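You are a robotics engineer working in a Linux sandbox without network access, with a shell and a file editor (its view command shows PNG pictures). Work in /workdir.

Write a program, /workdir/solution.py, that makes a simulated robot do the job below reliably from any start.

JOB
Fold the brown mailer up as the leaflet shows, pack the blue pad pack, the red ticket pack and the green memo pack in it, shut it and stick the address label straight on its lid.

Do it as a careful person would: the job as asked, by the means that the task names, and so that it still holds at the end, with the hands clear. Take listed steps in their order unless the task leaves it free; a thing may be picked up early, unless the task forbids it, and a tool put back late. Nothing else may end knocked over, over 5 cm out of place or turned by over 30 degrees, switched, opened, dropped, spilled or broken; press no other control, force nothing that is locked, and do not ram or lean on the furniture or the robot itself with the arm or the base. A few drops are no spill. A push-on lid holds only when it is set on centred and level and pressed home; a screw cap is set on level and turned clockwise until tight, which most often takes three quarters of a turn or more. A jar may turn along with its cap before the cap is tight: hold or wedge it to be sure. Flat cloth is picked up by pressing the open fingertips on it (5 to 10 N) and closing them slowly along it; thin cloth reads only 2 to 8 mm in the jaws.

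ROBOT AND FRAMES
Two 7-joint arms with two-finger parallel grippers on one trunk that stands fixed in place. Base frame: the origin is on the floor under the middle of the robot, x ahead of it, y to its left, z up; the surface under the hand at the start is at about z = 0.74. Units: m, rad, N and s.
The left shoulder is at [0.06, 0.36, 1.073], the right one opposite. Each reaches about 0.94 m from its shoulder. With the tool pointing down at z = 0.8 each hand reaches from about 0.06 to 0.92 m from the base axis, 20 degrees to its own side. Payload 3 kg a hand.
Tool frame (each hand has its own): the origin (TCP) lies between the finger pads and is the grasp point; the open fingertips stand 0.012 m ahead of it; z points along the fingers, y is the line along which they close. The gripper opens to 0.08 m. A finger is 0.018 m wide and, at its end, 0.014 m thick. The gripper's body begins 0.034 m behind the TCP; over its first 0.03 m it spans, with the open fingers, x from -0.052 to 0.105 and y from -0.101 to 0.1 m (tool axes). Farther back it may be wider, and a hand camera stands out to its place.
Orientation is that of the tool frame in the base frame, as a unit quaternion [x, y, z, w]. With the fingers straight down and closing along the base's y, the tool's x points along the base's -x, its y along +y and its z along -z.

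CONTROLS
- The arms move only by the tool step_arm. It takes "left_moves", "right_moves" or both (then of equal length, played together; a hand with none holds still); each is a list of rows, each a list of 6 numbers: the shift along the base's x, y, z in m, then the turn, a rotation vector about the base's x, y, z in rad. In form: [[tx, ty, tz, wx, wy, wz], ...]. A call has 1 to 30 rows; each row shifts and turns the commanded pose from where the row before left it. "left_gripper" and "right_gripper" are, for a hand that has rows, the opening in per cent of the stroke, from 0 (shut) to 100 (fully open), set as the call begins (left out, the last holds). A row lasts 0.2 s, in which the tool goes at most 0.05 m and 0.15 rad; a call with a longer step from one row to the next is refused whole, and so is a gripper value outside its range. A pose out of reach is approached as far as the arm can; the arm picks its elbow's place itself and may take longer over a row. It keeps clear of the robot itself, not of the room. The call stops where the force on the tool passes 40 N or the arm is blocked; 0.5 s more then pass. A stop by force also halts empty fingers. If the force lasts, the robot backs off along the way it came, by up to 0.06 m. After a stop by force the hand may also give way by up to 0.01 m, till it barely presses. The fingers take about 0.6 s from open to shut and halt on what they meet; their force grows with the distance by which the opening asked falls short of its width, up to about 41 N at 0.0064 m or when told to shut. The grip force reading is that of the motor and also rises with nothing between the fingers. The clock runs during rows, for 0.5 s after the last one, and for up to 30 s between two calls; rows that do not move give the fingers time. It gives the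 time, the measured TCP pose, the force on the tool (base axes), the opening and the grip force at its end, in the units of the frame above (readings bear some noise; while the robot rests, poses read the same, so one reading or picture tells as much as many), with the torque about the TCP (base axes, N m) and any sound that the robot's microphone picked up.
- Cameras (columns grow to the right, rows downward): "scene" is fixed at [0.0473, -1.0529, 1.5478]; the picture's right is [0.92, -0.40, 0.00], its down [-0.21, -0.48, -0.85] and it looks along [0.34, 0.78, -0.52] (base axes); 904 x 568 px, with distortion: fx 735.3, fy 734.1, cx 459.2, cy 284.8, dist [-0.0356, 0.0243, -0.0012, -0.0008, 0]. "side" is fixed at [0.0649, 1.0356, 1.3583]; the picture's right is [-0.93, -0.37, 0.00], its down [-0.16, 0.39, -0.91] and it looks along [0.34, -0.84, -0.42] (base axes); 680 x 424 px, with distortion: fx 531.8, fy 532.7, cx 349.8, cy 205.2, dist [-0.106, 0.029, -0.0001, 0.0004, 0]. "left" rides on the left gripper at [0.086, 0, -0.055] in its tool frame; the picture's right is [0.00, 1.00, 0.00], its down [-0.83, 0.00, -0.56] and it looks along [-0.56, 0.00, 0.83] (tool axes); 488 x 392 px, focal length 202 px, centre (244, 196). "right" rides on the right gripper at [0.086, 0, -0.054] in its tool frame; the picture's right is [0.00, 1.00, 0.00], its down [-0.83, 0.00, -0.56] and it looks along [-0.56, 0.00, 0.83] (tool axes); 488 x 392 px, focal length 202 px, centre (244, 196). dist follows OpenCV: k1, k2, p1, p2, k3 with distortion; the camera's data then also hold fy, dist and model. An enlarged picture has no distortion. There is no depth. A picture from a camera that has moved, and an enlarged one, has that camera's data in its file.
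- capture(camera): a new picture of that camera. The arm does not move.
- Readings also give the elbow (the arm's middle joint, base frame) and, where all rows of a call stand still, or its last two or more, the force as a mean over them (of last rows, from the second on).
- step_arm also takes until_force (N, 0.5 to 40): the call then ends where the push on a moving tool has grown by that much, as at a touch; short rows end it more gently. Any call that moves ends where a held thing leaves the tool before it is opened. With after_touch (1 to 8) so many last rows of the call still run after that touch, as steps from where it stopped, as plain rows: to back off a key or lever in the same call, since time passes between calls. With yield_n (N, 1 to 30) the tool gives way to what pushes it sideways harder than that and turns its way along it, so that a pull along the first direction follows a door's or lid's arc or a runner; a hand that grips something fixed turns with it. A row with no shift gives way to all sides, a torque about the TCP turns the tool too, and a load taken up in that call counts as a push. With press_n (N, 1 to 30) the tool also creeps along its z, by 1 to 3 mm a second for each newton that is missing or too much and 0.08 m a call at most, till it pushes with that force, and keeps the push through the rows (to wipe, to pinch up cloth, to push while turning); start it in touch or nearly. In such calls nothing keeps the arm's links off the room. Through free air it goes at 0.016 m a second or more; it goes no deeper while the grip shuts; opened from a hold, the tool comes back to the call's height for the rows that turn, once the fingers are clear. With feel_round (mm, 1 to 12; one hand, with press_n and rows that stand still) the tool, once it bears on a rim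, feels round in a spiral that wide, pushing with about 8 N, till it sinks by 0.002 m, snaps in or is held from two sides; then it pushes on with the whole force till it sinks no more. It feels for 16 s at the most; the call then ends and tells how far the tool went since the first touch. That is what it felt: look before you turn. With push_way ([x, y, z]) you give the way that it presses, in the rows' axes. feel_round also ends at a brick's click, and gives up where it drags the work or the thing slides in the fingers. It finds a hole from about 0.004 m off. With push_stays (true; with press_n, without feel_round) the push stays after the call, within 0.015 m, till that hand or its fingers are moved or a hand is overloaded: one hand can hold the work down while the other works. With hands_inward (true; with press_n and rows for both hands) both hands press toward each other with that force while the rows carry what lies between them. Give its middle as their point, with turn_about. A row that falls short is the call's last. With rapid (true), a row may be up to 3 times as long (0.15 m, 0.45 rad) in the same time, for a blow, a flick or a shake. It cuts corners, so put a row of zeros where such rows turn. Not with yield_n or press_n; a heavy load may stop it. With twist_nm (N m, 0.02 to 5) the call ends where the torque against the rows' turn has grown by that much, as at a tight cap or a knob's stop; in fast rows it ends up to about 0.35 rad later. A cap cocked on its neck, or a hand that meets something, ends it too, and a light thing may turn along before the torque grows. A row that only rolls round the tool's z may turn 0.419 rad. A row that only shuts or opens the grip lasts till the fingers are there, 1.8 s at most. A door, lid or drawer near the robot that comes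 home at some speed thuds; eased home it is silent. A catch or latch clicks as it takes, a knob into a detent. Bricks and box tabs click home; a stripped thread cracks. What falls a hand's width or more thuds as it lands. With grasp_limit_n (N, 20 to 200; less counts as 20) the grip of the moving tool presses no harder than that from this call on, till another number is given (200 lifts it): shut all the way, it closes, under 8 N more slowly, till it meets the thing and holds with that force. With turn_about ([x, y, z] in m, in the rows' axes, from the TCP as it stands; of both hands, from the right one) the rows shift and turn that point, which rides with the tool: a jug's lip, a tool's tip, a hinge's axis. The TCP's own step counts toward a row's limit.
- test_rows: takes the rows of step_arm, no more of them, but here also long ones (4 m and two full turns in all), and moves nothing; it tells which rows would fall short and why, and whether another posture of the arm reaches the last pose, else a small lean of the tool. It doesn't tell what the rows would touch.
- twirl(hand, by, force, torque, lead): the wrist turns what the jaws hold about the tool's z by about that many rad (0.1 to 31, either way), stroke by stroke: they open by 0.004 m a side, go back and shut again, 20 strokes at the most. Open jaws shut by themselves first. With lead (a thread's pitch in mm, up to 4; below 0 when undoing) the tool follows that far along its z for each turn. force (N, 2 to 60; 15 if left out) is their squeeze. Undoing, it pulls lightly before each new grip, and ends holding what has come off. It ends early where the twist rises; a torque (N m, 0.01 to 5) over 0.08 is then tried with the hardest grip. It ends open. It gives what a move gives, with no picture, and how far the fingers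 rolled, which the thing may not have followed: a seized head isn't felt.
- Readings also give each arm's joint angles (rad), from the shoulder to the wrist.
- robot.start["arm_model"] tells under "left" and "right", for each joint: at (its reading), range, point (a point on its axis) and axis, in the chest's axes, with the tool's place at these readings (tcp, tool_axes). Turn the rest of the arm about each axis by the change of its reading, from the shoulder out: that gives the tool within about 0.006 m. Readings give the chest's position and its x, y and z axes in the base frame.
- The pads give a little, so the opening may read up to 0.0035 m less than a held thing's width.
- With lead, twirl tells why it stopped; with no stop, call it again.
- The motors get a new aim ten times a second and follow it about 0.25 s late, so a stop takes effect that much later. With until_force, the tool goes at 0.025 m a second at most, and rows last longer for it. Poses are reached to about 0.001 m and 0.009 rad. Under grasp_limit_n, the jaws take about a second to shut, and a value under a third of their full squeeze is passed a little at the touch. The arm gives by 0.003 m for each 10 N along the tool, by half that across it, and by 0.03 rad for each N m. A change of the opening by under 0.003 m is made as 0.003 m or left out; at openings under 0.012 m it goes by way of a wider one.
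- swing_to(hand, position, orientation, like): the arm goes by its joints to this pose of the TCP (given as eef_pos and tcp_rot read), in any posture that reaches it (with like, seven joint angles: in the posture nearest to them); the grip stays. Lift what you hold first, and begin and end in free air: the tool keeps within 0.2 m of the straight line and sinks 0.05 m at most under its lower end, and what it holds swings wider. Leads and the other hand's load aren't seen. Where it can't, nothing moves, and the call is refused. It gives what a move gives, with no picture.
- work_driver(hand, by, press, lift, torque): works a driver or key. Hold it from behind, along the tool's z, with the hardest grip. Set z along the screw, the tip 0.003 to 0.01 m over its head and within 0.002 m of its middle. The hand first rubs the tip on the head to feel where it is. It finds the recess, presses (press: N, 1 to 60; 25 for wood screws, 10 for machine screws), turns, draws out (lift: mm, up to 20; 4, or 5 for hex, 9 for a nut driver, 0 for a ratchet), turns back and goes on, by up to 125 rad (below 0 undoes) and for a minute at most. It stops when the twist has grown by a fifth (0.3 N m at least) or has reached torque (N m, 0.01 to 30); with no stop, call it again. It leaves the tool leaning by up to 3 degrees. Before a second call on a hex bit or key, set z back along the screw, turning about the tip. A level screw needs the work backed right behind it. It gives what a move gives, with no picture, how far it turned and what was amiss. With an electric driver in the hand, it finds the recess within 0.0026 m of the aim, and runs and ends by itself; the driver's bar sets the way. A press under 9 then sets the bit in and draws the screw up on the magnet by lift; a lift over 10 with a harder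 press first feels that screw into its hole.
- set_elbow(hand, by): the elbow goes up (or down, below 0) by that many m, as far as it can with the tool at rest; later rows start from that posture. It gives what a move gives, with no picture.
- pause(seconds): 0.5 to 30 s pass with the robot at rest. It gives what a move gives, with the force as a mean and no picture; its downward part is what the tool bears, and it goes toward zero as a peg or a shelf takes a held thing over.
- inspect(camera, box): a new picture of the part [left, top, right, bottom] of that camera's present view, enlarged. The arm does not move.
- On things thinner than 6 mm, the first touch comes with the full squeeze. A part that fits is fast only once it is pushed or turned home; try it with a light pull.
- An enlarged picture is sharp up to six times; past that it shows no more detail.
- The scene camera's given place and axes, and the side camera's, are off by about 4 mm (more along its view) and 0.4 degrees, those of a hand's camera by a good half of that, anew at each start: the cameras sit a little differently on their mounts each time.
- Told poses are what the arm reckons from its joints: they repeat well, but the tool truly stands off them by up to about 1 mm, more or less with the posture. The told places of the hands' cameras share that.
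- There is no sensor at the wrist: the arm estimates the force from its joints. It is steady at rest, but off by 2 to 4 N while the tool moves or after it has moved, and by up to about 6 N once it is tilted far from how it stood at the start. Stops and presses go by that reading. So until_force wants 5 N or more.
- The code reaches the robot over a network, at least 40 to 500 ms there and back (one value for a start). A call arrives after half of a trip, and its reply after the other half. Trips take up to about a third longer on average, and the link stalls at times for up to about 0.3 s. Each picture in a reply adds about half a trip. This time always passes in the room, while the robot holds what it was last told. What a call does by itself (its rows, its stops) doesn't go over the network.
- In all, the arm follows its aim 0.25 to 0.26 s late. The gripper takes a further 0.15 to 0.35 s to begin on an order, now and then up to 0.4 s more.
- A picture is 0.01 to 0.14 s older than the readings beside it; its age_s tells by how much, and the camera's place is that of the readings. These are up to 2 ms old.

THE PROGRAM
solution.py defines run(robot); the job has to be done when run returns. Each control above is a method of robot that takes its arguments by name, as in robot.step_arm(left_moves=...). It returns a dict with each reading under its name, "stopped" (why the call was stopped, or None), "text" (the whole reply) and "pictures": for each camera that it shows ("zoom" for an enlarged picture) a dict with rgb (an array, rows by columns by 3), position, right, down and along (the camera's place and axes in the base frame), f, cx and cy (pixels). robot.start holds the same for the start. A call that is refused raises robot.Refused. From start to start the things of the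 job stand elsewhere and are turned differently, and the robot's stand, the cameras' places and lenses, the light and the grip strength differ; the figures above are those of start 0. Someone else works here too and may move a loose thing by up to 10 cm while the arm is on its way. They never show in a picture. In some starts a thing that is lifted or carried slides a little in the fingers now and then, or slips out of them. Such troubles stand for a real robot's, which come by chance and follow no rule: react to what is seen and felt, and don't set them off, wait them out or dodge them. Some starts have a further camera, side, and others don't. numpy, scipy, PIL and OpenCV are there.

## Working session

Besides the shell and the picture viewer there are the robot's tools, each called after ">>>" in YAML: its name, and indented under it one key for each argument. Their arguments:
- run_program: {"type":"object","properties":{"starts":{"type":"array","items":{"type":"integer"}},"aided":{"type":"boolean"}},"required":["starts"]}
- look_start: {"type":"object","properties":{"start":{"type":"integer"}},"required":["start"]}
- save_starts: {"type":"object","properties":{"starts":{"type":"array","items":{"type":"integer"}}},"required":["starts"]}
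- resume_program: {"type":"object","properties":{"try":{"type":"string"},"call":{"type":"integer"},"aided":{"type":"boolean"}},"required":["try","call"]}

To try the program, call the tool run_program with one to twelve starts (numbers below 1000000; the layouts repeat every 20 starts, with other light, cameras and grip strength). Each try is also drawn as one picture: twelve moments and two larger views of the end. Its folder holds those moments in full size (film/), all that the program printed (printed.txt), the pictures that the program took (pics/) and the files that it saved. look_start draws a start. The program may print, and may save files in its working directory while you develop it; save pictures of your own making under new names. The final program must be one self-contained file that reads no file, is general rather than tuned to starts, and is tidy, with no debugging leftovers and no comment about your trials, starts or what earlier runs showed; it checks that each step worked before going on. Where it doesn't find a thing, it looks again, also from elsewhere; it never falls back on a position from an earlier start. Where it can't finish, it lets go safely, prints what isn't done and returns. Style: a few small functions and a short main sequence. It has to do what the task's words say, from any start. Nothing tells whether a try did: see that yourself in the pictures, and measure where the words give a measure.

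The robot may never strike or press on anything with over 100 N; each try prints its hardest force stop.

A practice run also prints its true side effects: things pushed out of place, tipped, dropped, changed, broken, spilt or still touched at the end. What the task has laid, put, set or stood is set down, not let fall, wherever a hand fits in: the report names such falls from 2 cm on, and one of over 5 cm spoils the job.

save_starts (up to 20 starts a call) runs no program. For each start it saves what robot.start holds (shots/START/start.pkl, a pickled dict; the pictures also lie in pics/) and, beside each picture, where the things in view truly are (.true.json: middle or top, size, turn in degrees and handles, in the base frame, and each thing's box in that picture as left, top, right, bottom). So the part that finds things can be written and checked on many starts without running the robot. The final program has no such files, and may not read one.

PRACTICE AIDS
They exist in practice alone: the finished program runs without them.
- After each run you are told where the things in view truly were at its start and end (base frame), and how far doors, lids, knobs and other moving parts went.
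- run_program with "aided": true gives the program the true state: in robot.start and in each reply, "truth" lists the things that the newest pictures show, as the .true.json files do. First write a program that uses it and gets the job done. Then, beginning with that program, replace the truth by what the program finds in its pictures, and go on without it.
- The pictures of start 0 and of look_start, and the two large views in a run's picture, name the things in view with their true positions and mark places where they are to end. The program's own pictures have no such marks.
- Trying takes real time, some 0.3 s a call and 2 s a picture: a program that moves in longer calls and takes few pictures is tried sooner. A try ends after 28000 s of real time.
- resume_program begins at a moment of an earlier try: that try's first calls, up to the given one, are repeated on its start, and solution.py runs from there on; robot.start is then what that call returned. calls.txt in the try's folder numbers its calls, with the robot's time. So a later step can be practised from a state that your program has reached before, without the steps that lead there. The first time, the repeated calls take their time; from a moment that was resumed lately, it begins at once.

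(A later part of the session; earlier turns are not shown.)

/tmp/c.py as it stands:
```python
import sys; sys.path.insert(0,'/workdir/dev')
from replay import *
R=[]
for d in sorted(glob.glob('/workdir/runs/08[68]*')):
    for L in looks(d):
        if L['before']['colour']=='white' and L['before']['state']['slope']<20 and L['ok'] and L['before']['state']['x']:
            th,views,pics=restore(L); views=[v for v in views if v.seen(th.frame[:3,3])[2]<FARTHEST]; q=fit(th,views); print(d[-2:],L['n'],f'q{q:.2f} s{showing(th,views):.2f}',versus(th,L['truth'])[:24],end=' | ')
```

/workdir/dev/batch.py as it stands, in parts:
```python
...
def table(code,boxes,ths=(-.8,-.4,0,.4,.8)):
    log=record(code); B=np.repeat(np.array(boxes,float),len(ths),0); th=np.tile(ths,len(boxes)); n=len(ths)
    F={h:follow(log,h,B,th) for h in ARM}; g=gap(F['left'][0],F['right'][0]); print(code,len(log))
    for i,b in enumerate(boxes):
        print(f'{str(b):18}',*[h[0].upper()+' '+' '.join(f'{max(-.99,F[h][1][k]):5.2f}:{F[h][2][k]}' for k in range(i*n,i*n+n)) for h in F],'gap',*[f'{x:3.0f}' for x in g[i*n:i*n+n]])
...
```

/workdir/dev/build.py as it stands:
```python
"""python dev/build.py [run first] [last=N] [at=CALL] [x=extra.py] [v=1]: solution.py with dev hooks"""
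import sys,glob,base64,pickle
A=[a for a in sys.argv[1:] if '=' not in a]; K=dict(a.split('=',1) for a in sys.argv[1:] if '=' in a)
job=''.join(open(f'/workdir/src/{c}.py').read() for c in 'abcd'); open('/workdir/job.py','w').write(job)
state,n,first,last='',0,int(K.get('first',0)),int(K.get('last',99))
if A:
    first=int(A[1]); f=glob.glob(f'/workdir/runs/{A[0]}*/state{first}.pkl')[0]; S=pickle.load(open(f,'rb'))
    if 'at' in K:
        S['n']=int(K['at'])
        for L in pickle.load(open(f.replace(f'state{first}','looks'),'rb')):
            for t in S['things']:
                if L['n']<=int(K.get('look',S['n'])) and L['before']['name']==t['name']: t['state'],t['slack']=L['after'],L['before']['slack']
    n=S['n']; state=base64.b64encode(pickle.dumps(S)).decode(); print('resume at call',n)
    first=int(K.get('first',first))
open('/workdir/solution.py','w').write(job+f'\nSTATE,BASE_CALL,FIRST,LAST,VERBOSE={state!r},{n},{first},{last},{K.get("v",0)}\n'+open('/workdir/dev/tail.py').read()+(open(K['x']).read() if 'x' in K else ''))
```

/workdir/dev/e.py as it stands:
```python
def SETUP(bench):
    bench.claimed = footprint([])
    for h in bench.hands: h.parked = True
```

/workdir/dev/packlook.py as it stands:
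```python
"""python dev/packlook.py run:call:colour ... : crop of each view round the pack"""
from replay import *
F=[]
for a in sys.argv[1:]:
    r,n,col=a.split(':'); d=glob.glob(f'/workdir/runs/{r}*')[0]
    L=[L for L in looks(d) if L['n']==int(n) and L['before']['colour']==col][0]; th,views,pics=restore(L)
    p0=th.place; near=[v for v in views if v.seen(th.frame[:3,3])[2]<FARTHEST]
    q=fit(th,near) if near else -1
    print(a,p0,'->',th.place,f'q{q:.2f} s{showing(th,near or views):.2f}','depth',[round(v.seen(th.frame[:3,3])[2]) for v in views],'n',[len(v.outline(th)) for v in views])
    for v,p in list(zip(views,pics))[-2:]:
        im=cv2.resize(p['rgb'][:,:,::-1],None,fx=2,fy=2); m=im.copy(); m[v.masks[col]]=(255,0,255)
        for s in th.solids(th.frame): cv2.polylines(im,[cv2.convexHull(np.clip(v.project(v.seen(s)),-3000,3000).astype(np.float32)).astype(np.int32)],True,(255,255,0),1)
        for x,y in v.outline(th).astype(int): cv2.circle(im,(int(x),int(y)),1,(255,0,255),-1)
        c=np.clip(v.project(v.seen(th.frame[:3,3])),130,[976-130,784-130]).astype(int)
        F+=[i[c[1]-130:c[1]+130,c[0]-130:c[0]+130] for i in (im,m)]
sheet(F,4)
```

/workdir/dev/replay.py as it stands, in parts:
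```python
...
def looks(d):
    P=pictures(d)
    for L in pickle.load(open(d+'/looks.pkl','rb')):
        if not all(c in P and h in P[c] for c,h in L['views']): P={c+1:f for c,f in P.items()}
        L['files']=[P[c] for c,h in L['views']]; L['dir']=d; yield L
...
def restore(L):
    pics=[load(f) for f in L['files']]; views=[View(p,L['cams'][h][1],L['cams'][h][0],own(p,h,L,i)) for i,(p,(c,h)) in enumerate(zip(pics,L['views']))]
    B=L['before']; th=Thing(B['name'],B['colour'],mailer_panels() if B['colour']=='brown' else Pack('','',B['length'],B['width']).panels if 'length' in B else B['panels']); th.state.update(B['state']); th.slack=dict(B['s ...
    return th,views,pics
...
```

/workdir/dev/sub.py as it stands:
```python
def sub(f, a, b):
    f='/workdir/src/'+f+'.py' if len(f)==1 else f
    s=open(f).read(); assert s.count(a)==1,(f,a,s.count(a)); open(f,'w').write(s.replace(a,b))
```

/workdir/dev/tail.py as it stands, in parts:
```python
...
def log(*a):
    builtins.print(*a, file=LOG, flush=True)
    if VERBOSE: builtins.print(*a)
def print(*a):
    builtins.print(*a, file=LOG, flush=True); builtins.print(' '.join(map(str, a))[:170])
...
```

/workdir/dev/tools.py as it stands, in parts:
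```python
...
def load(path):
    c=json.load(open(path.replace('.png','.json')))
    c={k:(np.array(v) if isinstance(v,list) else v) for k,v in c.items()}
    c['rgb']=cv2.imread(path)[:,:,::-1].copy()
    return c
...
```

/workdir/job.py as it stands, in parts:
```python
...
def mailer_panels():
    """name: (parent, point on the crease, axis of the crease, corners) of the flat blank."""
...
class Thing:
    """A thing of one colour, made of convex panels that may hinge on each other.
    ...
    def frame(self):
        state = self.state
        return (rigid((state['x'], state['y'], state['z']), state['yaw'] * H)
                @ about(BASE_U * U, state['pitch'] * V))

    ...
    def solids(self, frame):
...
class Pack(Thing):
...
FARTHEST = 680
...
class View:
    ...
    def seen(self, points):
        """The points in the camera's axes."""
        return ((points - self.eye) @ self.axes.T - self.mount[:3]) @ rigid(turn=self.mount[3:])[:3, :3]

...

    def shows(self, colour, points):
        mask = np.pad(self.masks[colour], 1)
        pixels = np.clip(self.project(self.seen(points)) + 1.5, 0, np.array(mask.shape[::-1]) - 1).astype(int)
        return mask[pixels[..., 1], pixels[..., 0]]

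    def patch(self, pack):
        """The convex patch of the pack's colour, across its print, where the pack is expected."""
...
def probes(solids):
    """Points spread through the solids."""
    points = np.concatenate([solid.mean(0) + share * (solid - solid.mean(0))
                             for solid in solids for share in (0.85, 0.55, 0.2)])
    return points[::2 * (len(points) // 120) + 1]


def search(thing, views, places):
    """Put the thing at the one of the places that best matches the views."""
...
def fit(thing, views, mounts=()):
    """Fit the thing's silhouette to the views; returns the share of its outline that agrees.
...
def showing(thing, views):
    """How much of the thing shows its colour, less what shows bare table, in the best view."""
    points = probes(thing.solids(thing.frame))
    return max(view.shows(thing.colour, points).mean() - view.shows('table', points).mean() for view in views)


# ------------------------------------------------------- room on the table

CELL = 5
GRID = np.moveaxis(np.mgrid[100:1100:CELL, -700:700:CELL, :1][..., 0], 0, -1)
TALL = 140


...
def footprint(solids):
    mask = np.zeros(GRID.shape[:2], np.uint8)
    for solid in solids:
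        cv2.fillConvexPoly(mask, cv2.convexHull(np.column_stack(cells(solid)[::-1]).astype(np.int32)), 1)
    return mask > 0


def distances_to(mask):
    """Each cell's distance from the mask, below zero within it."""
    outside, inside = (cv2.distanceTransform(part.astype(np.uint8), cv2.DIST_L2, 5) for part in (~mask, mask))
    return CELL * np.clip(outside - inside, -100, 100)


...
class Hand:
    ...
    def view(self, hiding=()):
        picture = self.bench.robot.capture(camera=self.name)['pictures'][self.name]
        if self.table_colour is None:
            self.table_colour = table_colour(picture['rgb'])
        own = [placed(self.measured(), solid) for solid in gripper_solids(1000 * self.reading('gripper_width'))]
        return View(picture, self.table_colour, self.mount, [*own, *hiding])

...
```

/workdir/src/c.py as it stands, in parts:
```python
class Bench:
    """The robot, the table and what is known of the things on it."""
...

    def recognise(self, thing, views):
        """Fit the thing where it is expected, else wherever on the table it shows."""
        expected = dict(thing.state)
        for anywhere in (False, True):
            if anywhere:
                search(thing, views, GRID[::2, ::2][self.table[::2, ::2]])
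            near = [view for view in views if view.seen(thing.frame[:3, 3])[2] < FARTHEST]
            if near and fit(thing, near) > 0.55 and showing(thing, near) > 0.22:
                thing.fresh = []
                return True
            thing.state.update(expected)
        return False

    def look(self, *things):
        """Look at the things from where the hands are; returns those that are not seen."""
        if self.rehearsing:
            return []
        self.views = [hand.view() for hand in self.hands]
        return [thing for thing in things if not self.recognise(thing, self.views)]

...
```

```bash
cd /workdir; cat dev/relook.py; sed -n 1,40p dev/replay.py; nproc; python - <<'EOF'
import glob,re,collections
h=collections.defaultdict(list)
for f in glob.glob('runs/09[57]_*/log.txt')+glob.glob('runs/102_*/log.txt'):
    for l in open(f):
        m=re.match(r' #(\d+) \S+ (\S+) (\w+) \[.*\] q([\d.]+) s([\d.]+)',l)
        if m: h[m[3]].append((float(m[5]),float(m[4]),f[5:17],m[1],m[2]))
for c,v in h.items():
    print(c,len(v),'s<.45:',sum(x[0]<.45 for x in v),'s<.3',sum(x[0]<.3 for x in v), sorted(v)[:6])
EOF
```

```text
"""python dev/relook.py runs... : redo all looks with the present code"""
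from replay import *
from multiprocessing import Pool
def one(L):
    th,views,pics=restore(L); q=fit(th,views); s=showing(th,views); t=L['truth'].get(th.name); e=0
    if t: e=th.place-[1000*t['centre'][0],1000*t['centre'][1],t['yaw']+90*(th.colour in('brown','white'))]; e[2]=(e[2]+90)%180-90; e=np.abs(e).max()
    now={SHORT(n):t['now'] for n,t in L['truth'].items() if 'now' in t}; f=max([abs(now[k]-th.state[k]) for k in th.fresh if k in now],default=0)
    return th.colour,q,s,e,f,f"{L['dir'][-12:]} #{L['n']} {th.colour} q{q:.2f} s{s:.2f} "+versus(th,L['truth'])
if __name__=='__main__':
    K=dict(a.split('=') for a in sys.argv[1:] if '=' in a)
    Ls=[L for r in sys.argv[1:] if '=' not in r for d in sorted(glob.glob(f'/workdir/runs/{r}*')) for L in looks(d) if L['before']['colour'] in K.get('c','brown blue red green white') and (L['before']['state']['x'] or 0) and ('fresh' not in K or L['before']['fresh']) and (L['before']['colour']=='brown' or L['ok'])]
    with Pool(2) as P: R=P.map(one,Ls)
    for r in R:
        if r[1]<float(K.get('q',.7)) or r[2]<float(K.get('s',.45)) or r[3]>float(K.get('e',4)) or r[4]>float(K.get('f',5)): print(r[5])
    for c in sorted({r[0] for r in R}):
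        A=np.array([r[1:5] for r in R if r[0]==c]); print(c,len(A),'q/s 10%',np.percentile(A[:,:2],10,axis=0).round(2).tolist(),'err 90%',np.percentile(A[:,2:],90,axis=0).round(1))
"""python dev/replay.py run call [colour] : redo a look, draw it"""
import sys,glob,pickle,time; sys.path[:0]=['/workdir','/workdir/dev']
from job import *; from tools import load
np.set_printoptions(precision=1,suppress=True,linewidth=200)
SHORT=lambda n:(n.replace('brown mailer ','').replace('lid wing','wing').replace('wall top','top').replace(' wall','').replace(' flap',''))
def pictures(d):
    calls=[int(l.split()[0]) for l in open(d+'/calls.txt') if l.split()[-1] in('capture','inspect')]
    fs=sorted(f for f in glob.glob(d+'/pics/*.png') if '/000_' not in f)
    return dict(zip(calls[len(calls)-len(fs):],fs))
def looks(d):
    P=pictures(d)
    for L in pickle.load(open(d+'/looks.pkl','rb')):
        if not all(c in P and h in P[c] for c,h in L['views']): P={c+1:f for c,f in P.items()}
        L['files']=[P[c] for c,h in L['views']]; L['dir']=d; yield L
def own(p,h,L,i):
    r,d,a=[np.array(p[k]) for k in('right','down','along')]; T=np.eye(4); T[:3,:3]=np.c_[-.829*d-.559*a,r,-.559*d+.829*a]; T[:3,3]=1000*np.array(p['position'])-TABLE-T[:3,:3]@[86,0,-54.5]
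    w=L['widths'][i] if 'widths' in L else 80 if T[2,3]>200 else 3 if L['before']['state'].get('back',0)>60 else 65
    return [placed(T,s) for s in gripper_solids(w)]
def restore(L):
    pics=[load(f) for f in L['files']]; views=[View(p,L['cams'][h][1],L['cams'][h][0],own(p,h,L,i)) for i,(p,(c,h)) in enumerate(zip(pics,L['views']))]
    B=L['before']; th=Thing(B['name'],B['colour'],mailer_panels() if B['colour']=='brown' else Pack('','',B['length'],B['width']).panels if 'length' in B else B['panels']); th.state.update(B['state']); th.slack=dict(B['slack']); th.fresh=list(B['fresh'])
    return th,views,pics
def draw(views,th,pics,sc=.75):
    F=[]
    for v,p in zip(views,pics):
        im=cv2.resize(p['rgb'][:,:,::-1],None,fx=2,fy=2)
        for s in th.solids(th.frame): cv2.polylines(im,[cv2.convexHull(np.clip(v.project(v.seen(s)),-3000,3000).astype(np.float32)).astype(np.int32)],True,(255,255,0),1)
        for x,y in v.outline(th).astype(int): cv2.circle(im,(int(x),int(y)),2,(255,0,255),-1)
        F.append(cv2.resize(im,None,fx=sc,fy=sc,interpolation=cv2.INTER_AREA))
    return F
def sheet(F,cols=2):
    F=F+[F[0]*0]*(-len(F)%cols); cv2.imwrite('/workdir/pics/a.png',np.vstack([np.hstack(F[i:i+cols]) for i in range(0,len(F),cols)]))
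def versus(th,T):
    t=T.get(th.name); o=''
    if t: e=th.place-[1000*t['centre'][0],1000*t['centre'][1],t['yaw']+90*(th.colour in('brown','white'))]; e[2]=(e[2]+90)%180-90; o=f"err{e} tilt{th.state['pitch']:.0f}/{t['tilt']}"
    now={SHORT(n):t['now'] for n,t in T.items() if 'now' in t}
    return o+' '+' '.join(f'{k}={th.state[k]:.0f}/{now[k]:.0f}' for k in th.panels if k in now and (k in th.fresh or abs(now[k]-th.state[k])>3))
if __name__=='__main__':
    d=glob.glob(f'/workdir/runs/{sys.argv[1]}*')[0]; F=[]; col=(sys.argv[3:] or ['brown'])[0]
    for n in eval(sys.argv[2]+','):
2
blue 406 s<.45: 18 s<.3 4 [(0.25, 0.82, '102_start124', '369', 'locate_all'), (0.25, 0.83, '097_start109', '392', 'put_in'), (0.25, 0.98, '102_start129', '378', 'put_in'), (0.25, 1.0, '102_start124', '295', 'locate_all'), (0.33, 0.59, '102_start124', '391', 'put_in'), (0.33, 0.82, '102_start129', '321', 'locate_all')]
red 376 s<.45: 1 s<.3 0 [(0.42, 0.85, '102_start121', '169', 'locate_all'), (0.5, 0.83, '102_start127', '206', 'locate_all'), (0.5, 1.0, '097_start119', '387', 'fetch'), (0.58, 0.88, '097_start115', '17', 'fetch'), (0.58, 0.89, '102_start122', '30', 'fetch'), (0.58, 0.9, '095_start102', '30', 'fetch')]
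green 374 s<.45: 28 s<.3 2 [(0.25, 0.95, '102_start129', '48', 'fetch'), (0.25, 1.0, '102_start128', '422', 'fetch'), (0.33, 0.67, '102_start127', '88', 'make_room'), (0.33, 0.81, '102_start127', '90', 'locate_all'), (0.33, 1.0, '095_start104', '364', 'put_in'), (0.33, 1.0, '102_start124', '369', 'locate_all')]
white 204 s<.45: 3 s<.3 0 [(0.42, 0.81, '102_start128', '499', 'hanging_label'), (0.42, 0.83, '097_start109', '498', 'hanging_label'), (0.42, 0.84, '097_start108', '514', 'hanging_label'), (0.5, 0.87, '095_start102', '485', 'hanging_label'), (0.5, 0.88, '097_start115', '566', 'hanging_label'), (0.5, 0.9, '095_start100', '485', 'hanging_label')]
brown 1638 s<.45: 9 s<.3 0 [(0.34, 0.95, '095_start104', '198', 'action'), (0.36, 1.0, '102_start124', '213', 'action'), (0.38, 0.96, '095_start100', '240', 'action'), (0.39, 0.99, '097_start108', '257', 'crease'), (0.41, 0.99, '097_start108', '249', 'crease'), (0.43, 0.86, '102_start128', '136', 'pin')]
```

```bash
cd /workdir; export OMP_NUM_THREADS=1 OPENBLAS_NUM_THREADS=1; python - <<'EOF'
import sys
sys.path.insert(0,'dev')
from sub import sub
s=open('src/c.py').read()
old=s[s.index('    def recognise(self, thing, views):'):s.index('    def look(self, *things):')]
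new='''    def recognise(self, thing, views):
        """Fit the thing where it is expected; if little of it shows there, see if it shows far better elsewhere."""
        expected, found, least = dict(thing.state), None, 0.22
        for anywhere in (False, True):
            if anywhere:
                search(thing, views, GRID[::2, ::2][self.table[::2, ::2]])
            near = [view for view in views if view.seen(thing.frame[:3, 3])[2] < FARTHEST]
            if near and fit(thing, near) > 0.55 and showing(thing, near) > least:
                found, least = dict(thing.state), showing(thing, near) + 0.3
            thing.state.update(expected)
            if least > 0.7:
                break
        if found:
            thing.state.update(found)
            thing.fresh = []
        return bool(found)

'''
sub('c',old,new)
EOF
python dev/build.py; cat > dev/second.py <<'EOF'
from replay import *
from multiprocessing import Pool
def one(L):
    th,views,pics=restore(L)
    th.state.update(L['after']); near=[v for v in views if v.seen(th.frame[:3,3])[2]<FARTHEST]
    if not near or showing(th,near)>0.45: return
    th.state.update(L['before']['state'])
    S=pickle.load(open(L['dir']+'/state1.pkl','rb')); B=Bench.__new__(Bench); B.table=np.unpackbits(S['maps']['table'])[:GRID[...,0].size].reshape(GRID.shape[:2])>0
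    ok=B.recognise(th,views); a=np.array([L['after'][k] for k in('x','y','yaw')])
    return f"{L['dir'][-12:]} #{L['n']} {th.colour} {ok} {a} -> {th.place} s{showing(th,near):.2f}", np.abs(a-th.place).max()
if __name__=='__main__':
    Ls=[L for r in sys.argv[1:] for d in sorted(glob.glob(f'/workdir/runs/{r}*')) for L in looks(d) if L['ok'] and L['n']>12]
    with Pool(2) as P: R=[r for r in P.map(one,Ls) if r]
    print(len(Ls),len(R)); [print(r[0]) for r in R if r[1]>2 or 'False' in r[0]]
EOF
cd dev; time python second.py 102 097_start10
```

```text
1328 49
102_start124 #369 blue True [634.9 331.7  38.6] -> [580.7 289.6  37.1] s0.75
102_start124 #391 blue True [631.4 333.2  39.5] -> [580.1 289.8  37.1] s0.75
real	1m52.401s
user	3m24.076s
sys	0m9.876s
```

```bash
cd /workdir; export OMP_NUM_THREADS=1 OPENBLAS_NUM_THREADS=1; python dev/build.py 102_start124 8 at=367 last=9 x=dev/e.py v=1
```

```text
resume at call 367
```

>>> resume_program:
  try: "102_start124"
  call: 367

```text
start 124: the program ran to its end; ended at 1112 s after 82 calls; force stops 0; side effects: none; picture: runs/105_start124/film.png
truly, at the start (base frame, m): brown mailer middle [0.526, 0.002, 0.741], turned -77.0 degrees; blue pad pack middle [0.635, 0.336, 0.748], turned -149.0 degrees; brown mailer inside top [0.529, 0.003, 0.743], turned -77.0 degrees; red ticket pack middle [0.63, 0.238, 0.748], turned 179.0 degrees; green memo pack middle [0.443, 0.35, 0.748], turned -125.0 degrees; address label middle [0.632, -0.227, 0.816], turned -82.0 degrees; label feeder middle [0.685, -0.219, 0.777], turned -82.0 degrees; brown mailer left inner wall middle [0.481, 0.193, 0.741], turned to -0.0 degrees (shut 90.0, open 0.0); brown mailer right wall top middle [0.561, -0.152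, 0.741], turned to -0.0 degrees (shut 90.0, open 0.0); brown mailer right inner wall middle [0.57, -0.189, 0.741], turned to -0.0 degrees (shut 90.0, open 0.0); brown mailer right back ear middle [0.632, -0.079, 0.741], turned to 0.0 degrees (shut 90.0, open 0.0); brown mailer right outer wall middle [0.553, -0.114, 0.741], turned to -0.0 degrees (shut 90.0, open 0.0); brown mailer left wall top middle [0.49, 0.156, 0.741], turned to -0.0 degrees (shut 90.0, open 0.0); brown mailer right lid wing middle [0.715, -0.054, 0.741], turned to 0.0 degrees (shut 90.0, open 0.0); brown mailer right front ear middle [0.466, -0.117, 0.741], turned to -0.0 degrees (shut 90.0, open 0.0); brown mailer left outer wall middle [0.499, 0.118, 0.741], turned to -0.0 degrees (shut 90.0, open 0.0)
truly, at the end (base frame, m): brown mailer middle [0.5, -0.031, 0.741], turned -90.0 degrees; blue pad pack middle [0.5, -0.03, 0.751], turned -90.0 degrees; red ticket pack middle [0.5, -0.027, 0.767], turned -89.0 degrees; green memo pack middle [0.5, -0.027, 0.783], turned -90.0 degrees; address label middle [0.632, -0.227, 0.816], turned -82.0 degrees; brown mailer right lid wing middle [0.58, -0.102, 0.861], turned to 92.9 degrees (shut 90.0, open 0.0); brown mailer left lid wing middle [0.58, 0.041, 0.861], turned to 91.0 degrees (shut 90.0, open 0.0); brown mailer right wall top middle [0.5, -0.111, 0.813], turned to 88.2 degrees (shut 90.0, open 0.0); brown mailer left wall top middle [0.5, 0.049, 0.813], turned to 85.5 degrees (shut 90.0, open 0.0); brown mailer right outer wall middle [0.5, -0.114, 0.777], turned to 89.6 degrees (shut 90.0, open 0.0); brown mailer left outer wall middle [0.5, 0.053, 0.777], turned to 89.6 degrees (shut 90.0, open 0.0); brown mailer right front ear middle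 [0.471, -0.111, 0.776], turned to 89.4 degrees (shut 90.0, open 0.0); brown mailer left front ear middle [0.471, 0.049, 0.776], turned to 89.5 degrees (shut 90.0, open 0.0); brown mailer right inner wall middle [0.5, -0.107, 0.778], turned to 91.2 degrees (shut 90.0, open 0.0); brown mailer left inner wall middle [0.5, 0.045, 0.778], turned to 93.9 degrees (shut 90.0, open 0.0); brown mailer right back ear middle [0.529, -0.111, 0.776], turned to 89.7 degrees (shut 90.0, open 0.0)
truly, parts that move: brown mailer left inner wall turns from 90 (shut) to 0 (open) degrees: -0 at the start, -0 to 93.9 on the way, 93.9 at the end; brown mailer right wall top turns from 90 (shut) to 0 (open) degrees: -0 at the start, -0 to 88.3 on the way, 88.2 at the end; brown mailer right inner wall turns from 90 (shut) to 0 (open) degrees: -0 at the start, -0 to 91.2 on the way, 91.2 at the end; brown mailer right back ear turns from 90 (shut) to 0 (open) degrees: 0 at the start, 0 to 90.6 on the way, 89.7 at the end; brown mailer right outer wall turns from 90 (shut) to 0 (open) degrees: -0 at the start, -0 to 90.4 on the way, 89.6 at the end; brown mailer left wall top turns from 90 (shut) to 0 (open) degrees: -0 at the start, -0 to 85.9 on the way, 85.5 at the end; brown mailer right lid wing turns from 90 (shut) to 0 (open) degrees: 0 at the start, 0 to 92.9 on the way, 92.9 at the end; brown mailer right front ear turns from 90 (shut) to 0 (open) degrees: -0 at the start, -0 to 90.6 on the way, 89.4 at the end
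== 8 put the packs in #367 929s cpu 0
 #369 929s locate_all brown [508.5 -25.9  -0.4] q0.99 s0.79 
 #369 929s locate_all blue [580.6 289.9  37.1] q0.91 s0.75
 #369 929s locate_all red [628.1 240.4  -0.9] q0.87 s0.67
 #369 929s locate_all green [442.7 350.9  54.7] q1.00 s0.33
  place [498. -32.   0.]
 #373 940s hold_front brown [508.6 -26.1  -0.5] q1.00 s0.80 
 #380 952s action brown [498.9 -31.5   0.5] q1.00 s0.71 
 #386 968s pin_rim brown [499.1 -30.3  -0.2] q1.00 s0.68 
   #388 pin_rim touch [2, 4] 
 #391 976s put_in brown [499.  -29.6  -0.2] q1.00 s0.64 
 #391 976s put_in blue [580.1 289.6  37.1] q0.93 s0.75
   #395 drag_pack touch [3, 23] 
 #401 1000s slide blue [543.7 309.6  35.6] q1.00 s0.67
 #403 1000s move_pack blue [543.7 309.7  35.6] q1.00 s0.67
 #403 1000s move_pack red [628.5 240.8  -2.1] q1.00 s0.75
 #403 1000s move_pack green [442.8 350.9  54.8] q1.00 s0.33
 #406 1008s fetch blue [544.2 309.7  36.3] q1.00 s0.75
 #418 1035s put_in brown [499.7 -29.2   0.1] q1.00 s0.80 
 #418 1035s put_in red [628.3 240.6  -1.9] q1.00 s0.75
 #421 1042s fetch red [630.  239.1  -1.6] q1.00 s0.67
 #433 1071s put_in brown [499.6 -29.3   0.3] q1.00 s0.66 
 #433 1071s put_in green [442.6 350.8  54.8] q1.00 s0.33
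 #437 1080s fetch green [443.1 352.   55.3] q1.00 s0.83
END #449 1112s cpu 11
```

```bash
cd /workdir; export OMP_NUM_THREADS=1 OPENBLAS_NUM_THREADS=1; grep -n -B3 -A6 "NOT FOUND" runs/102_start129/log.txt | cut -c1-170 | head -40; grep -n -B6 -A8 "reach" runs/102_start130/log.txt | cut -c1-220 | head -40; grep -n -A3 "left the tool" runs/102_start121/log.txt | grep -v " L \|squeeze" | cut -c1-160 | head -20
```

```text
9- #14 21s make_room green [415.6 320.  -58. ] q0.93 s0.58
10- #17 43s fetch red [697.9 237.4   8.7] q0.89 s0.75
11- #27 63s make_room red [530.6 387.9  -0.4] q0.99 s0.83
12: #32 74s fetch green NOT FOUND [415.6 320.  -58. ] q0.98 s0.42
13- #36 84s fetch green [414.5 319.5 -57.3] q0.85 s0.67
14: #40 93s fetch green NOT FOUND [414.5 319.5 -57.3] q0.97 s0.17
15- #44 103s fetch green [414.6 319.4 -57.2] q0.88 s0.58
16- #48 112s fetch green [413.7 320.9 -55.9] q0.95 s0.25
17- #59 134s make_room green [729.6 219.5 -90. ] q1.00 s0.83
18-== 2 raise the front wall #59 134s cpu 25
19- #61 134s locate_all brown [481.1  85.7 -32.9] q0.99 s0.96 
20- #61 134s locate_all blue [678.3 348.9 -32.2] q0.98 s0.75
--
66-== 5 close the right side #226 539s cpu 44
67- #228 539s locate_all brown [522.8 -19.8   0. ] q0.94 s0.84 
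68- #228 539s locate_all blue [678.7 348.5 -32.2] q1.00 s0.42
69: #228 539s locate_all red NOT FOUND [530.1 387.6  -0.3] q0.00 s0.83
70- #228 539s locate_all green [729.7 218.7 -90.3] q0.99 s0.83
71-  place [522.  64. -15.]
72- #232 549s hold_front brown [522.8 -21.   -0.1] q0.97 s0.82 
73- #239 562s action brown [522.2  64.2 -14.8] q0.96 s0.54 
74- #251 598s crease brown [522.   63.7 -15.1] q1.00 s0.55 back=88 rbe=93
75- #259 623s crease brown [522.7  63.9 -15. ] q1.00 s0.50 rfe=90
--
98-== 7 fold the left wing and the tuck #319 756s cpu 52
99- #321 756s locate_all brown [495.5 -33.2  -7.8] q1.00 s0.79 
100- #321 756s locate_all blue [678.8 348.5 -32.3] q0.82 s0.33
101: #321 756s locate_all red NOT FOUND [530.1 387.4  -0.3] q0.00 s0.75
102- #321 756s locate_all green [729.6 218.3 -90.4] q0.99 s0.75
103-  place [510.   40.   -7.5]
104- #325 765s hold_side brown [495.6 -33.1  -7.5] q1.00 s0.82 
105- #331 775s action brown [511.1  38.7  -7.3] q0.99 s0.79 
106- #340 797s crease brown [511.7  38.6  -7.5] q1.00 s0.80 lwing=92
107- #350 822s crease brown [512.   38.5  -7.7] q1.00 s0.64 lid=-55 tuck=60
--
119- #378 873s put_in blue [678.8 348.5 -32.2] q0.98 s0.25
120- #382 883s fetch blue [680.5 349.9 -32.1] q1.00 s0.71
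121- #394 909s put_in brown [500.  -28.5  -0.5] q1.00 s0.80 
122: #394 909s put_in red NOT FOUND [529.6 387.4  -0.7] q0.00 s0.00
123- #397 916s fetch red [531.1 389.3  -0.3] q1.00 s0.75
111- #347 930s action brown [497.7 -31.8  -0.3] q1.00 s0.66 
112- #354 950s pin_rim brown [498.2 -31.3  -0.3] q0.99 s0.80 
113-   #356 pin_rim touch [2, 5] 
114- #359 958s put_in brown [498.3 -31.1  -0.2] q0.99 s0.68 
115- #359 958s put_in blue [728.  251.7 -29.3] q1.00 s0.75
116- #363 968s fetch blue [783.1 229.2 -30.7] q1.00 s0.75
117:   #364 fetch  ['left hand out of reach, approached as far as the arm can: row 9 (row 9: the arm is stretched; short by 0.01 m ']
118:put the packs in: left hand: out of reach
119-   #368 let_go right F [-3.4 -3.9 17.7]
120- #372 991s locate_all brown [515.2 -28.4   0.4] q1.00 s0.64 
121- #372 991s locate_all blue [780.7 230.3 -30.7] q1.00 s0.67
122- #372 991s locate_all red [598.6 309.8   0.4] q1.00 s0.75
123- #372 991s locate_all green [728.3 161.4 -22.4] q1.00 s0.83
124-  place [498. -32.   0.]
125- #376 1000s hold_front brown [514.7 -28.3   0.3] q1.00 s0.73 
126- #383 1014s action brown [499.1 -29.7   0.1] q0.99 s0.62 
61-   #227 lock_side  ['heard: click']
--
115:   #388 fetch stopped in row 5 (left hand): the held thing left the tool; the commanded pose is now the  []
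116-put the packs in: the blue pad pack is not in the fingers
117- #398 953s locate_all brown [465.6  -2.2  -8.3] q0.99 s0.75 
118- #398 953s locate_all blue [653.3 365.3 -67.9] q0.74 s0.42
--
129:   #428 fetch stopped in row 5 (left hand): the held thing left the tool; the commanded pose is now the  []
130-put the packs in: the blue pad pack is not in the fingers
131- #438 1034s locate_all brown [462.6  -2.1  -8.1] q0.99 s0.84 
132- #438 1034s locate_all blue [652.6 363.5 -67.4] q0.75 s0.42
--
149:   #502 stow stopped in row 8 (left hand): the held thing left the tool; the commanded pose is now the  []
150-put the packs in: the green memo pack is not in the fingers
151-   #508 let_go right F [ 1.6 -1.9 17.9]
152- #512 1194s locate_all brown [462.   -3.6  -7.7] q1.00 s0.82 
```

```bash
cd /workdir; export OMP_NUM_THREADS=1 OPENBLAS_NUM_THREADS=1; sed -n 105,140p runs/102_start121/log.txt | cut -c1-140; cd dev; python packlook.py 102_start129:32:green 102_start129:40:green 102_start128:422:green 102_start121:424:blue 102_start121:398:blue 2>&1 | tail -6
```

```text
 #357 869s locate_all red [457.  420.1   0.3] q1.00 s0.75
 #357 869s locate_all green [337.1 409.7  -0.1] q1.00 s0.50
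  place [462.   -8.   -7.5]
 #361 877s hold_front brown [533.5  40.7   0.6] q1.00 s0.70 
 #368 889s action brown [460.6  -7.4  -7.2] q1.00 s0.79 
 #375 907s pin_rim brown [462.8  -7.7  -7.8] q1.00 s0.79 
   #377 pin_rim touch [2, 2] 
 #380 914s put_in brown [463.   -7.6  -8.1] q0.99 s0.73 
 #380 914s put_in blue [652.2 368.3 -67. ] q0.88 s0.42
 #385 925s fetch blue [655.5 366.7 -67.1] q1.00 s0.75
   #388 fetch stopped in row 5 (left hand): the held thing left the tool; the commanded pose is now the  []
put the packs in: the blue pad pack is not in the fingers
 #398 953s locate_all brown [465.6  -2.2  -8.3] q0.99 s0.75 
 #398 953s locate_all blue [653.3 365.3 -67.9] q0.74 s0.42
 #398 953s locate_all red NOT FOUND [457.  420.1   0.3] q0.00 s0.83
 #398 953s locate_all green NOT FOUND [337.1 409.7  -0.1] q0.00 s0.33
  place [462.   -8.   -7.5]
 #402 962s hold_front brown [464.7  -1.8  -7.9] q1.00 s0.84 
 #409 973s action brown [459.9  -7.   -7.6] q1.00 s0.75 
 #415 988s pin_rim brown [461.5  -7.7  -7.9] q1.00 s0.80 
   #417 pin_rim touch [2, 2] 
 #420 995s put_in brown [461.9  -6.7  -8.2] q0.99 s0.79 
 #420 995s put_in blue [653.5 365.4 -67.9] q0.76 s0.42
 #425 1006s fetch blue [656.7 363.6 -68.3] q1.00 s0.75
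   #428 fetch stopped in row 5 (left hand): the held thing left the tool; the commanded pose is now the  []
put the packs in: the blue pad pack is not in the fingers
 #438 1034s locate_all brown [462.6  -2.1  -8.1] q0.99 s0.84 
 #438 1034s locate_all blue [652.6 363.5 -67.4] q0.75 s0.42
 #438 1034s locate_all red NOT FOUND [457.  420.1   0.3] q0.00 s0.62
 #438 1034s locate_all green NOT FOUND [337.1 409.7  -0.1] q0.00 s0.50
  place [462.   -8.   -7.5]
 #442 1042s hold_front brown [461.9  -1.4  -7.9] q1.00 s0.86 
 #449 1054s action brown [460.4  -6.7  -7.2] q1.00 s0.88 
 #455 1069s pin_rim brown [462.2  -7.5  -7.7] q1.00 s0.80 
   #457 pin_rim touch [1, 2] 
 #460 1076s put_in brown [462.2  -6.7  -7.7] q0.99 s0.77 
102_start128:422:green [410.  309.8  -0.2] -> [409.3 310.6  -1.6] q1.00 s0.25 depth [473, 132] n [0, 158]
Traceback (most recent call last):
  File "/workdir/dev/packlook.py", line 6, in <module>
    L=[L for L in looks(d) if L['n']==int(n) and L['before']['colour']==col][0]; th,views,pics=restore(L)
      ~~~~~~~~~~~~~~~~~~~~~~~~~~~~~~~~~~~~~~~~~~~~~~~~~~~~~~~~~~~~~~~~~~~~~~^^^
IndexError: list index out of range
```

View /workdir/pics/a.png

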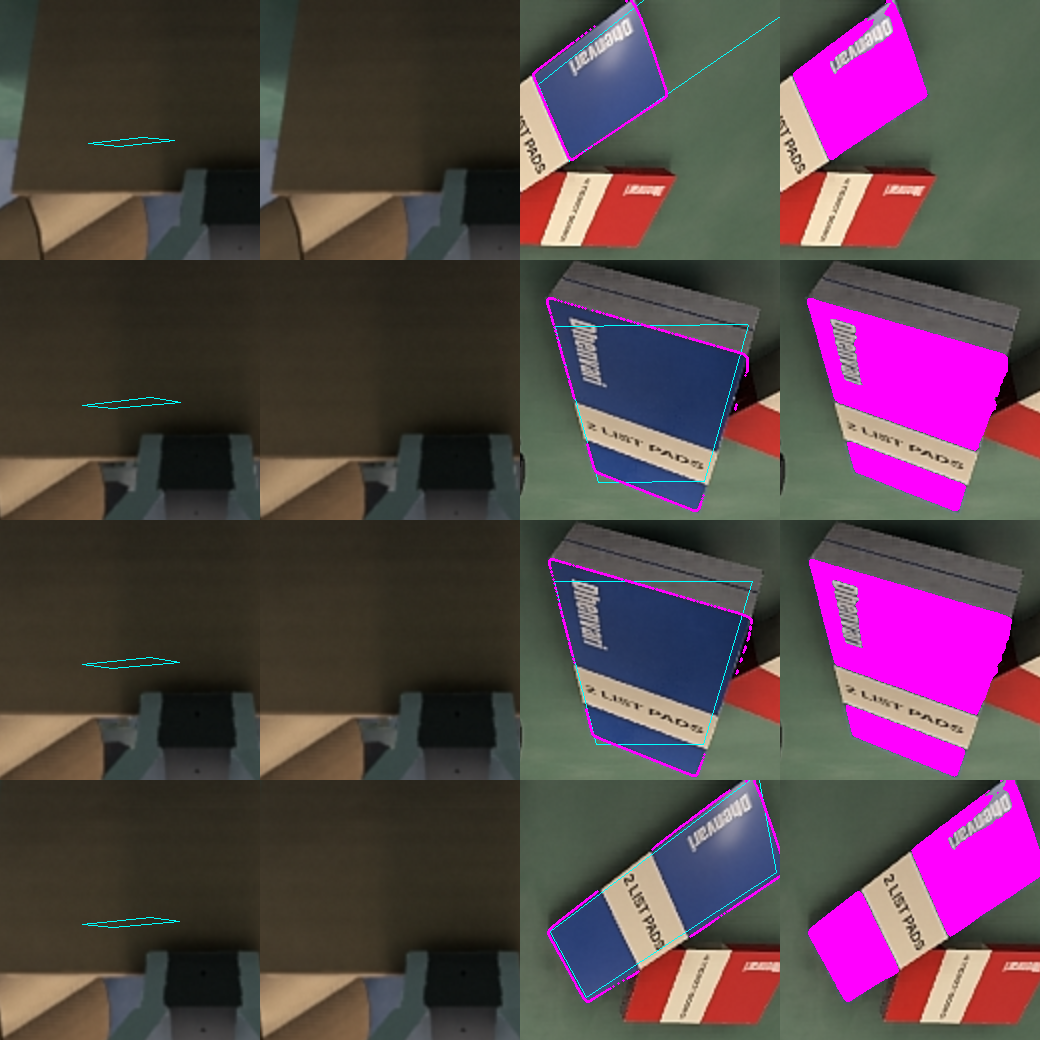

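```bash
cd /workdir/dev; export OMP_NUM_THREADS=1 OPENBLAS_NUM_THREADS=1; sed -i 's/for v,p in list(zip(views,pics))\[-2:\]:/for v,p in list(zip(views,pics))[-1:]:/; s/im=cv2.resize(p\[.rgb.\]\[:,:,::-1\],None,fx=2,fy=2); m=im.copy(); m\[v.masks\[col\]\]=(255,0,255)/im=cv2.resize(p["rgb"][:,:,::-1],None,fx=2,fy=2); m=im.copy(); m[v.masks[col]]=(255,0,255); m[v.masks["table"]]\/\/=2/' packlook.py; sed -i 's/130/200/g' packlook.py; python packlook.py 102_start129:32:green 102_start129:40:green 102_start128:422:green 102_start121:425:blue 2>&1 | tail -6
```

```text
102_start129:32:green [415.6 320.  -58. ] -> [414.2 320.  -56.3] q0.96 s0.13 depth [661, 132] n [56, 163]
102_start129:40:green [414.5 319.5 -57.3] -> [413.9 320.5 -56.4] q0.94 s0.13 depth [661, 131] n [56, 126]
102_start128:422:green [410.  309.8  -0.2] -> [409.3 310.6  -1.6] q1.00 s0.25 depth [473, 132] n [0, 158]
102_start121:425:blue [653.5 365.4 -67.9] -> [656.7 363.6 -68.3] q1.00 s0.75 depth [581, 159] n [0, 272]
```

View /workdir/pics/a.png

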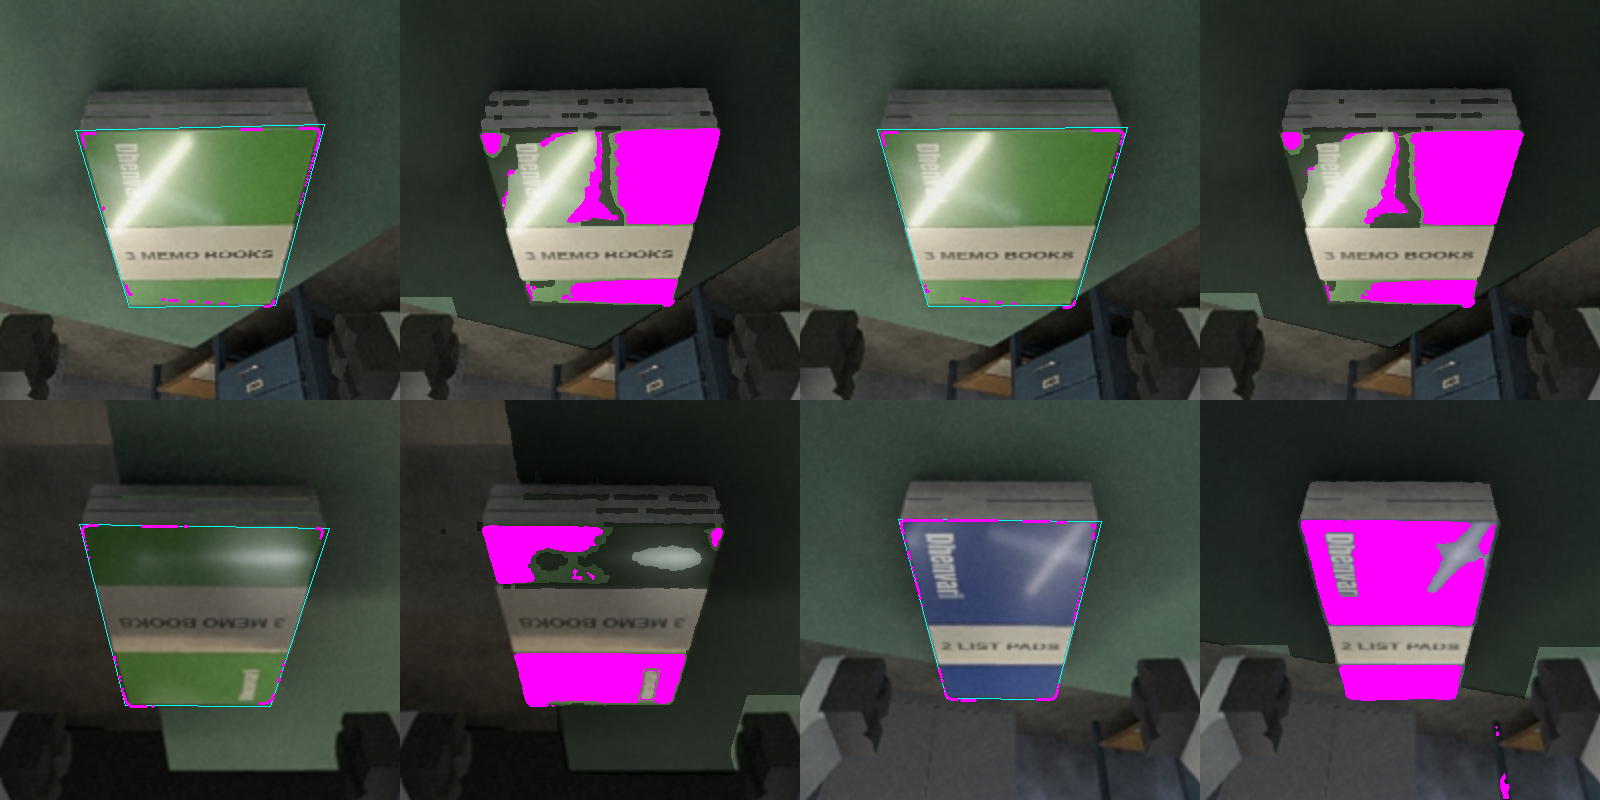

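```bash
cd /workdir/dev; export OMP_NUM_THREADS=1 OPENBLAS_NUM_THREADS=1; grep -n "green" ../runs/102_start128/log.txt | cut -c1-110 | head -8; python - <<'EOF'
from replay import *
d='/workdir/runs/102_start128'
S=pickle.load(open(d+'/state2.pkl','rb')); tab=np.unpackbits(S['maps']['table'])[:GRID[...,0].size].reshape(GRID.shape[:2])>0
im=np.dstack([tab*120]*3).astype(np.uint8)
for t,c in zip(S['things'][2:],[(255,0,0),(0,0,255),(0,255,0)]):
    p=Pack('','',t['length'],t['width']); p.state.update(t['state']); im[footprint(p.solids(p.frame))]=c; print(p.place, distances_to(~tab)[footprint(p.solids(p.frame))].min())
im=cv2.resize(im[::-1,::-1],None,fx=2.8,fy=2.8,interpolation=0)
L=[L for L in looks(d) if L['n']==422 and L['before']['colour']=='green'][0]
a=cv2.imread(L['files'][-1]); b=cv2.imread(d+'/pics/000_scene.png')
H_=568; f=lambda i:cv2.resize(i,(int(i.shape[1]*H_/i.shape[0]),H_))
L2=[L for L in looks(d) if L['before']['colour']=='green' and L['n']>30][0]
cv2.imwrite('/workdir/pics/a.png',np.hstack([f(im),f(a),f(cv2.imread(L2['files'][-1]))]))
EOF
```

```text
4: #12 22s survey green [379.4 263.4  37.5] q0.92 s0.79
9: #14 22s make_room green [379.3 263.6  37.4] q1.00 s0.83
14: #45 98s fetch green [378.  264.7  37.1] q1.00 s0.58
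15: #55 118s make_room green [410.9 309.7  -0.5] q1.00 s0.58
20: #57 118s locate_all green [410.9 310.   -0.7] q1.00 s0.54
41: #121 256s locate_all green [410.1 308.7  -1.9] q0.90 s0.50
55: #173 388s locate_all green [410.  308.3  -1.9] q0.86 s0.67
77: #244 562s locate_all green [409.5 309.1  -1.4] q0.89 s0.58
[688.6 279.4 -22.7] 15.984499
[530.6 309.2  -0.2] 15.0
[410.9 309.7  -0.5] 10.0
```

View /workdir/pics/a.png

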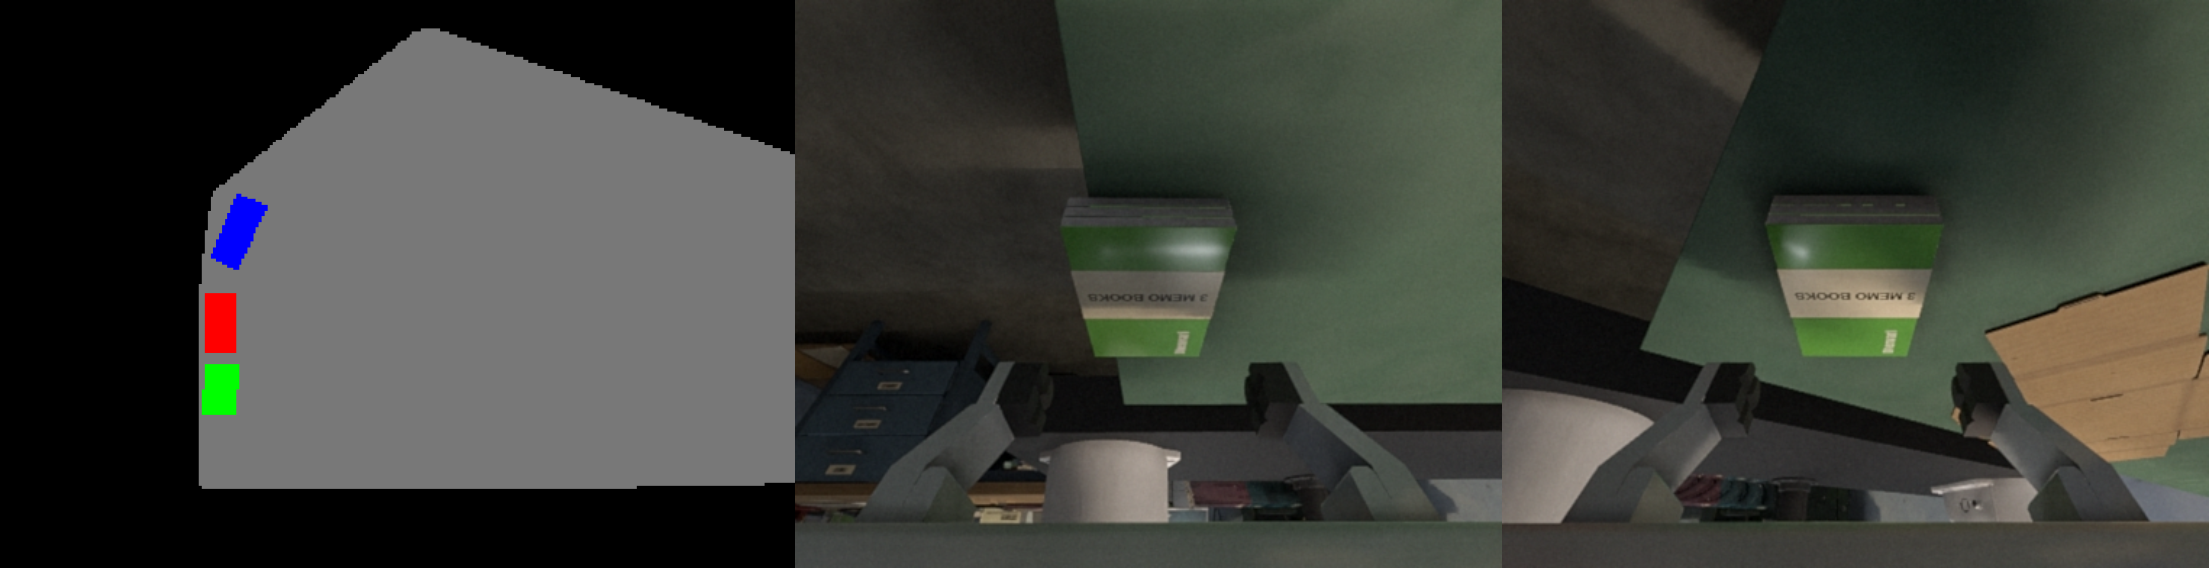

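```bash
cd /workdir; export OMP_NUM_THREADS=1 OPENBLAS_NUM_THREADS=1; python - <<'EOF'
import sys
sys.path.insert(0,'dev')
from sub import sub
sub('a','''    def shows(self, colour, points):
        mask = np.pad(self.masks[colour], 1)
''','''    def shows(self, colour, points, but=np.False_):
        mask = np.pad(self.masks[colour] & ~but, 1)
''')
sub('a','''    """How much of the thing shows its colour, less what shows bare table, in the best view."""
    points = probes(thing.solids(thing.frame))
    return max(view.shows(thing.colour, points).mean() - view.shows('table', points).mean() for view in views)
''','''    """How much of the thing shows its colour, less what shows bare table, in the best view.

    The sheen on a pack's cover can look like the table, so none is counted within its patch.
    """
    def share(view):
        cover = view.patch(thing) if isinstance(thing, Pack) else np.False_
        return view.shows(thing.colour, points).mean() - view.shows('table', points, but=cover).mean()

    points = probes(thing.solids(thing.frame))
    return max(map(share, views))
''')
s=open('dev/replay.py').read()
s=s.replace("th=Thing(B['name'],B['colour'],mailer_panels() if B['colour']=='brown' else Pack('','',B['length'],B['width']).panels if 'length' in B else B['panels']);","th=Pack(B['name'],B['colour'],B['length'],B['width']) if 'length' in B else Thing(B['name'],B['colour'],mailer_panels() if B['colour']=='brown' else B['panels']);")
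open('dev/replay.py','w').write(s)
EOF
python dev/build.py; cd dev; python packlook.py 102_start129:32:green 102_start129:40:green 102_start128:422:green 102_start124:369:blue 102_start124:398:blue | cut -c1-120; python second.py 102; cd ..; python dev/build.py
```

```text
102_start129:32:green [415.6 320.  -58. ] -> [414.2 320.  -56.3] q0.96 s0.29 depth [661, 132] n [56, 163]
102_start129:40:green [414.5 319.5 -57.3] -> [413.9 320.5 -56.4] q0.94 s0.29 depth [661, 131] n [56, 126]
102_start128:422:green [410.  309.8  -0.2] -> [409.3 310.6  -1.6] q1.00 s0.50 depth [473, 132] n [0, 158]
102_start124:369:blue [634.4 337.7  31.4] -> [634.9 331.7  38.6] q0.82 s0.25 depth [755, 229] n [0, 353]
102_start124:398:blue [631.4 333.2  39.5] -> [635.2 329.2  39.6] q0.60 s0.17 depth [552, 230] n [0, 314]
1133 41
102_start124 #369 blue True [634.9 331.7  38.6] -> [580.7 289.6  37.1] s0.75
102_start124 #391 blue True [631.4 333.2  39.5] -> [580.1 289.8  37.1] s0.75
```

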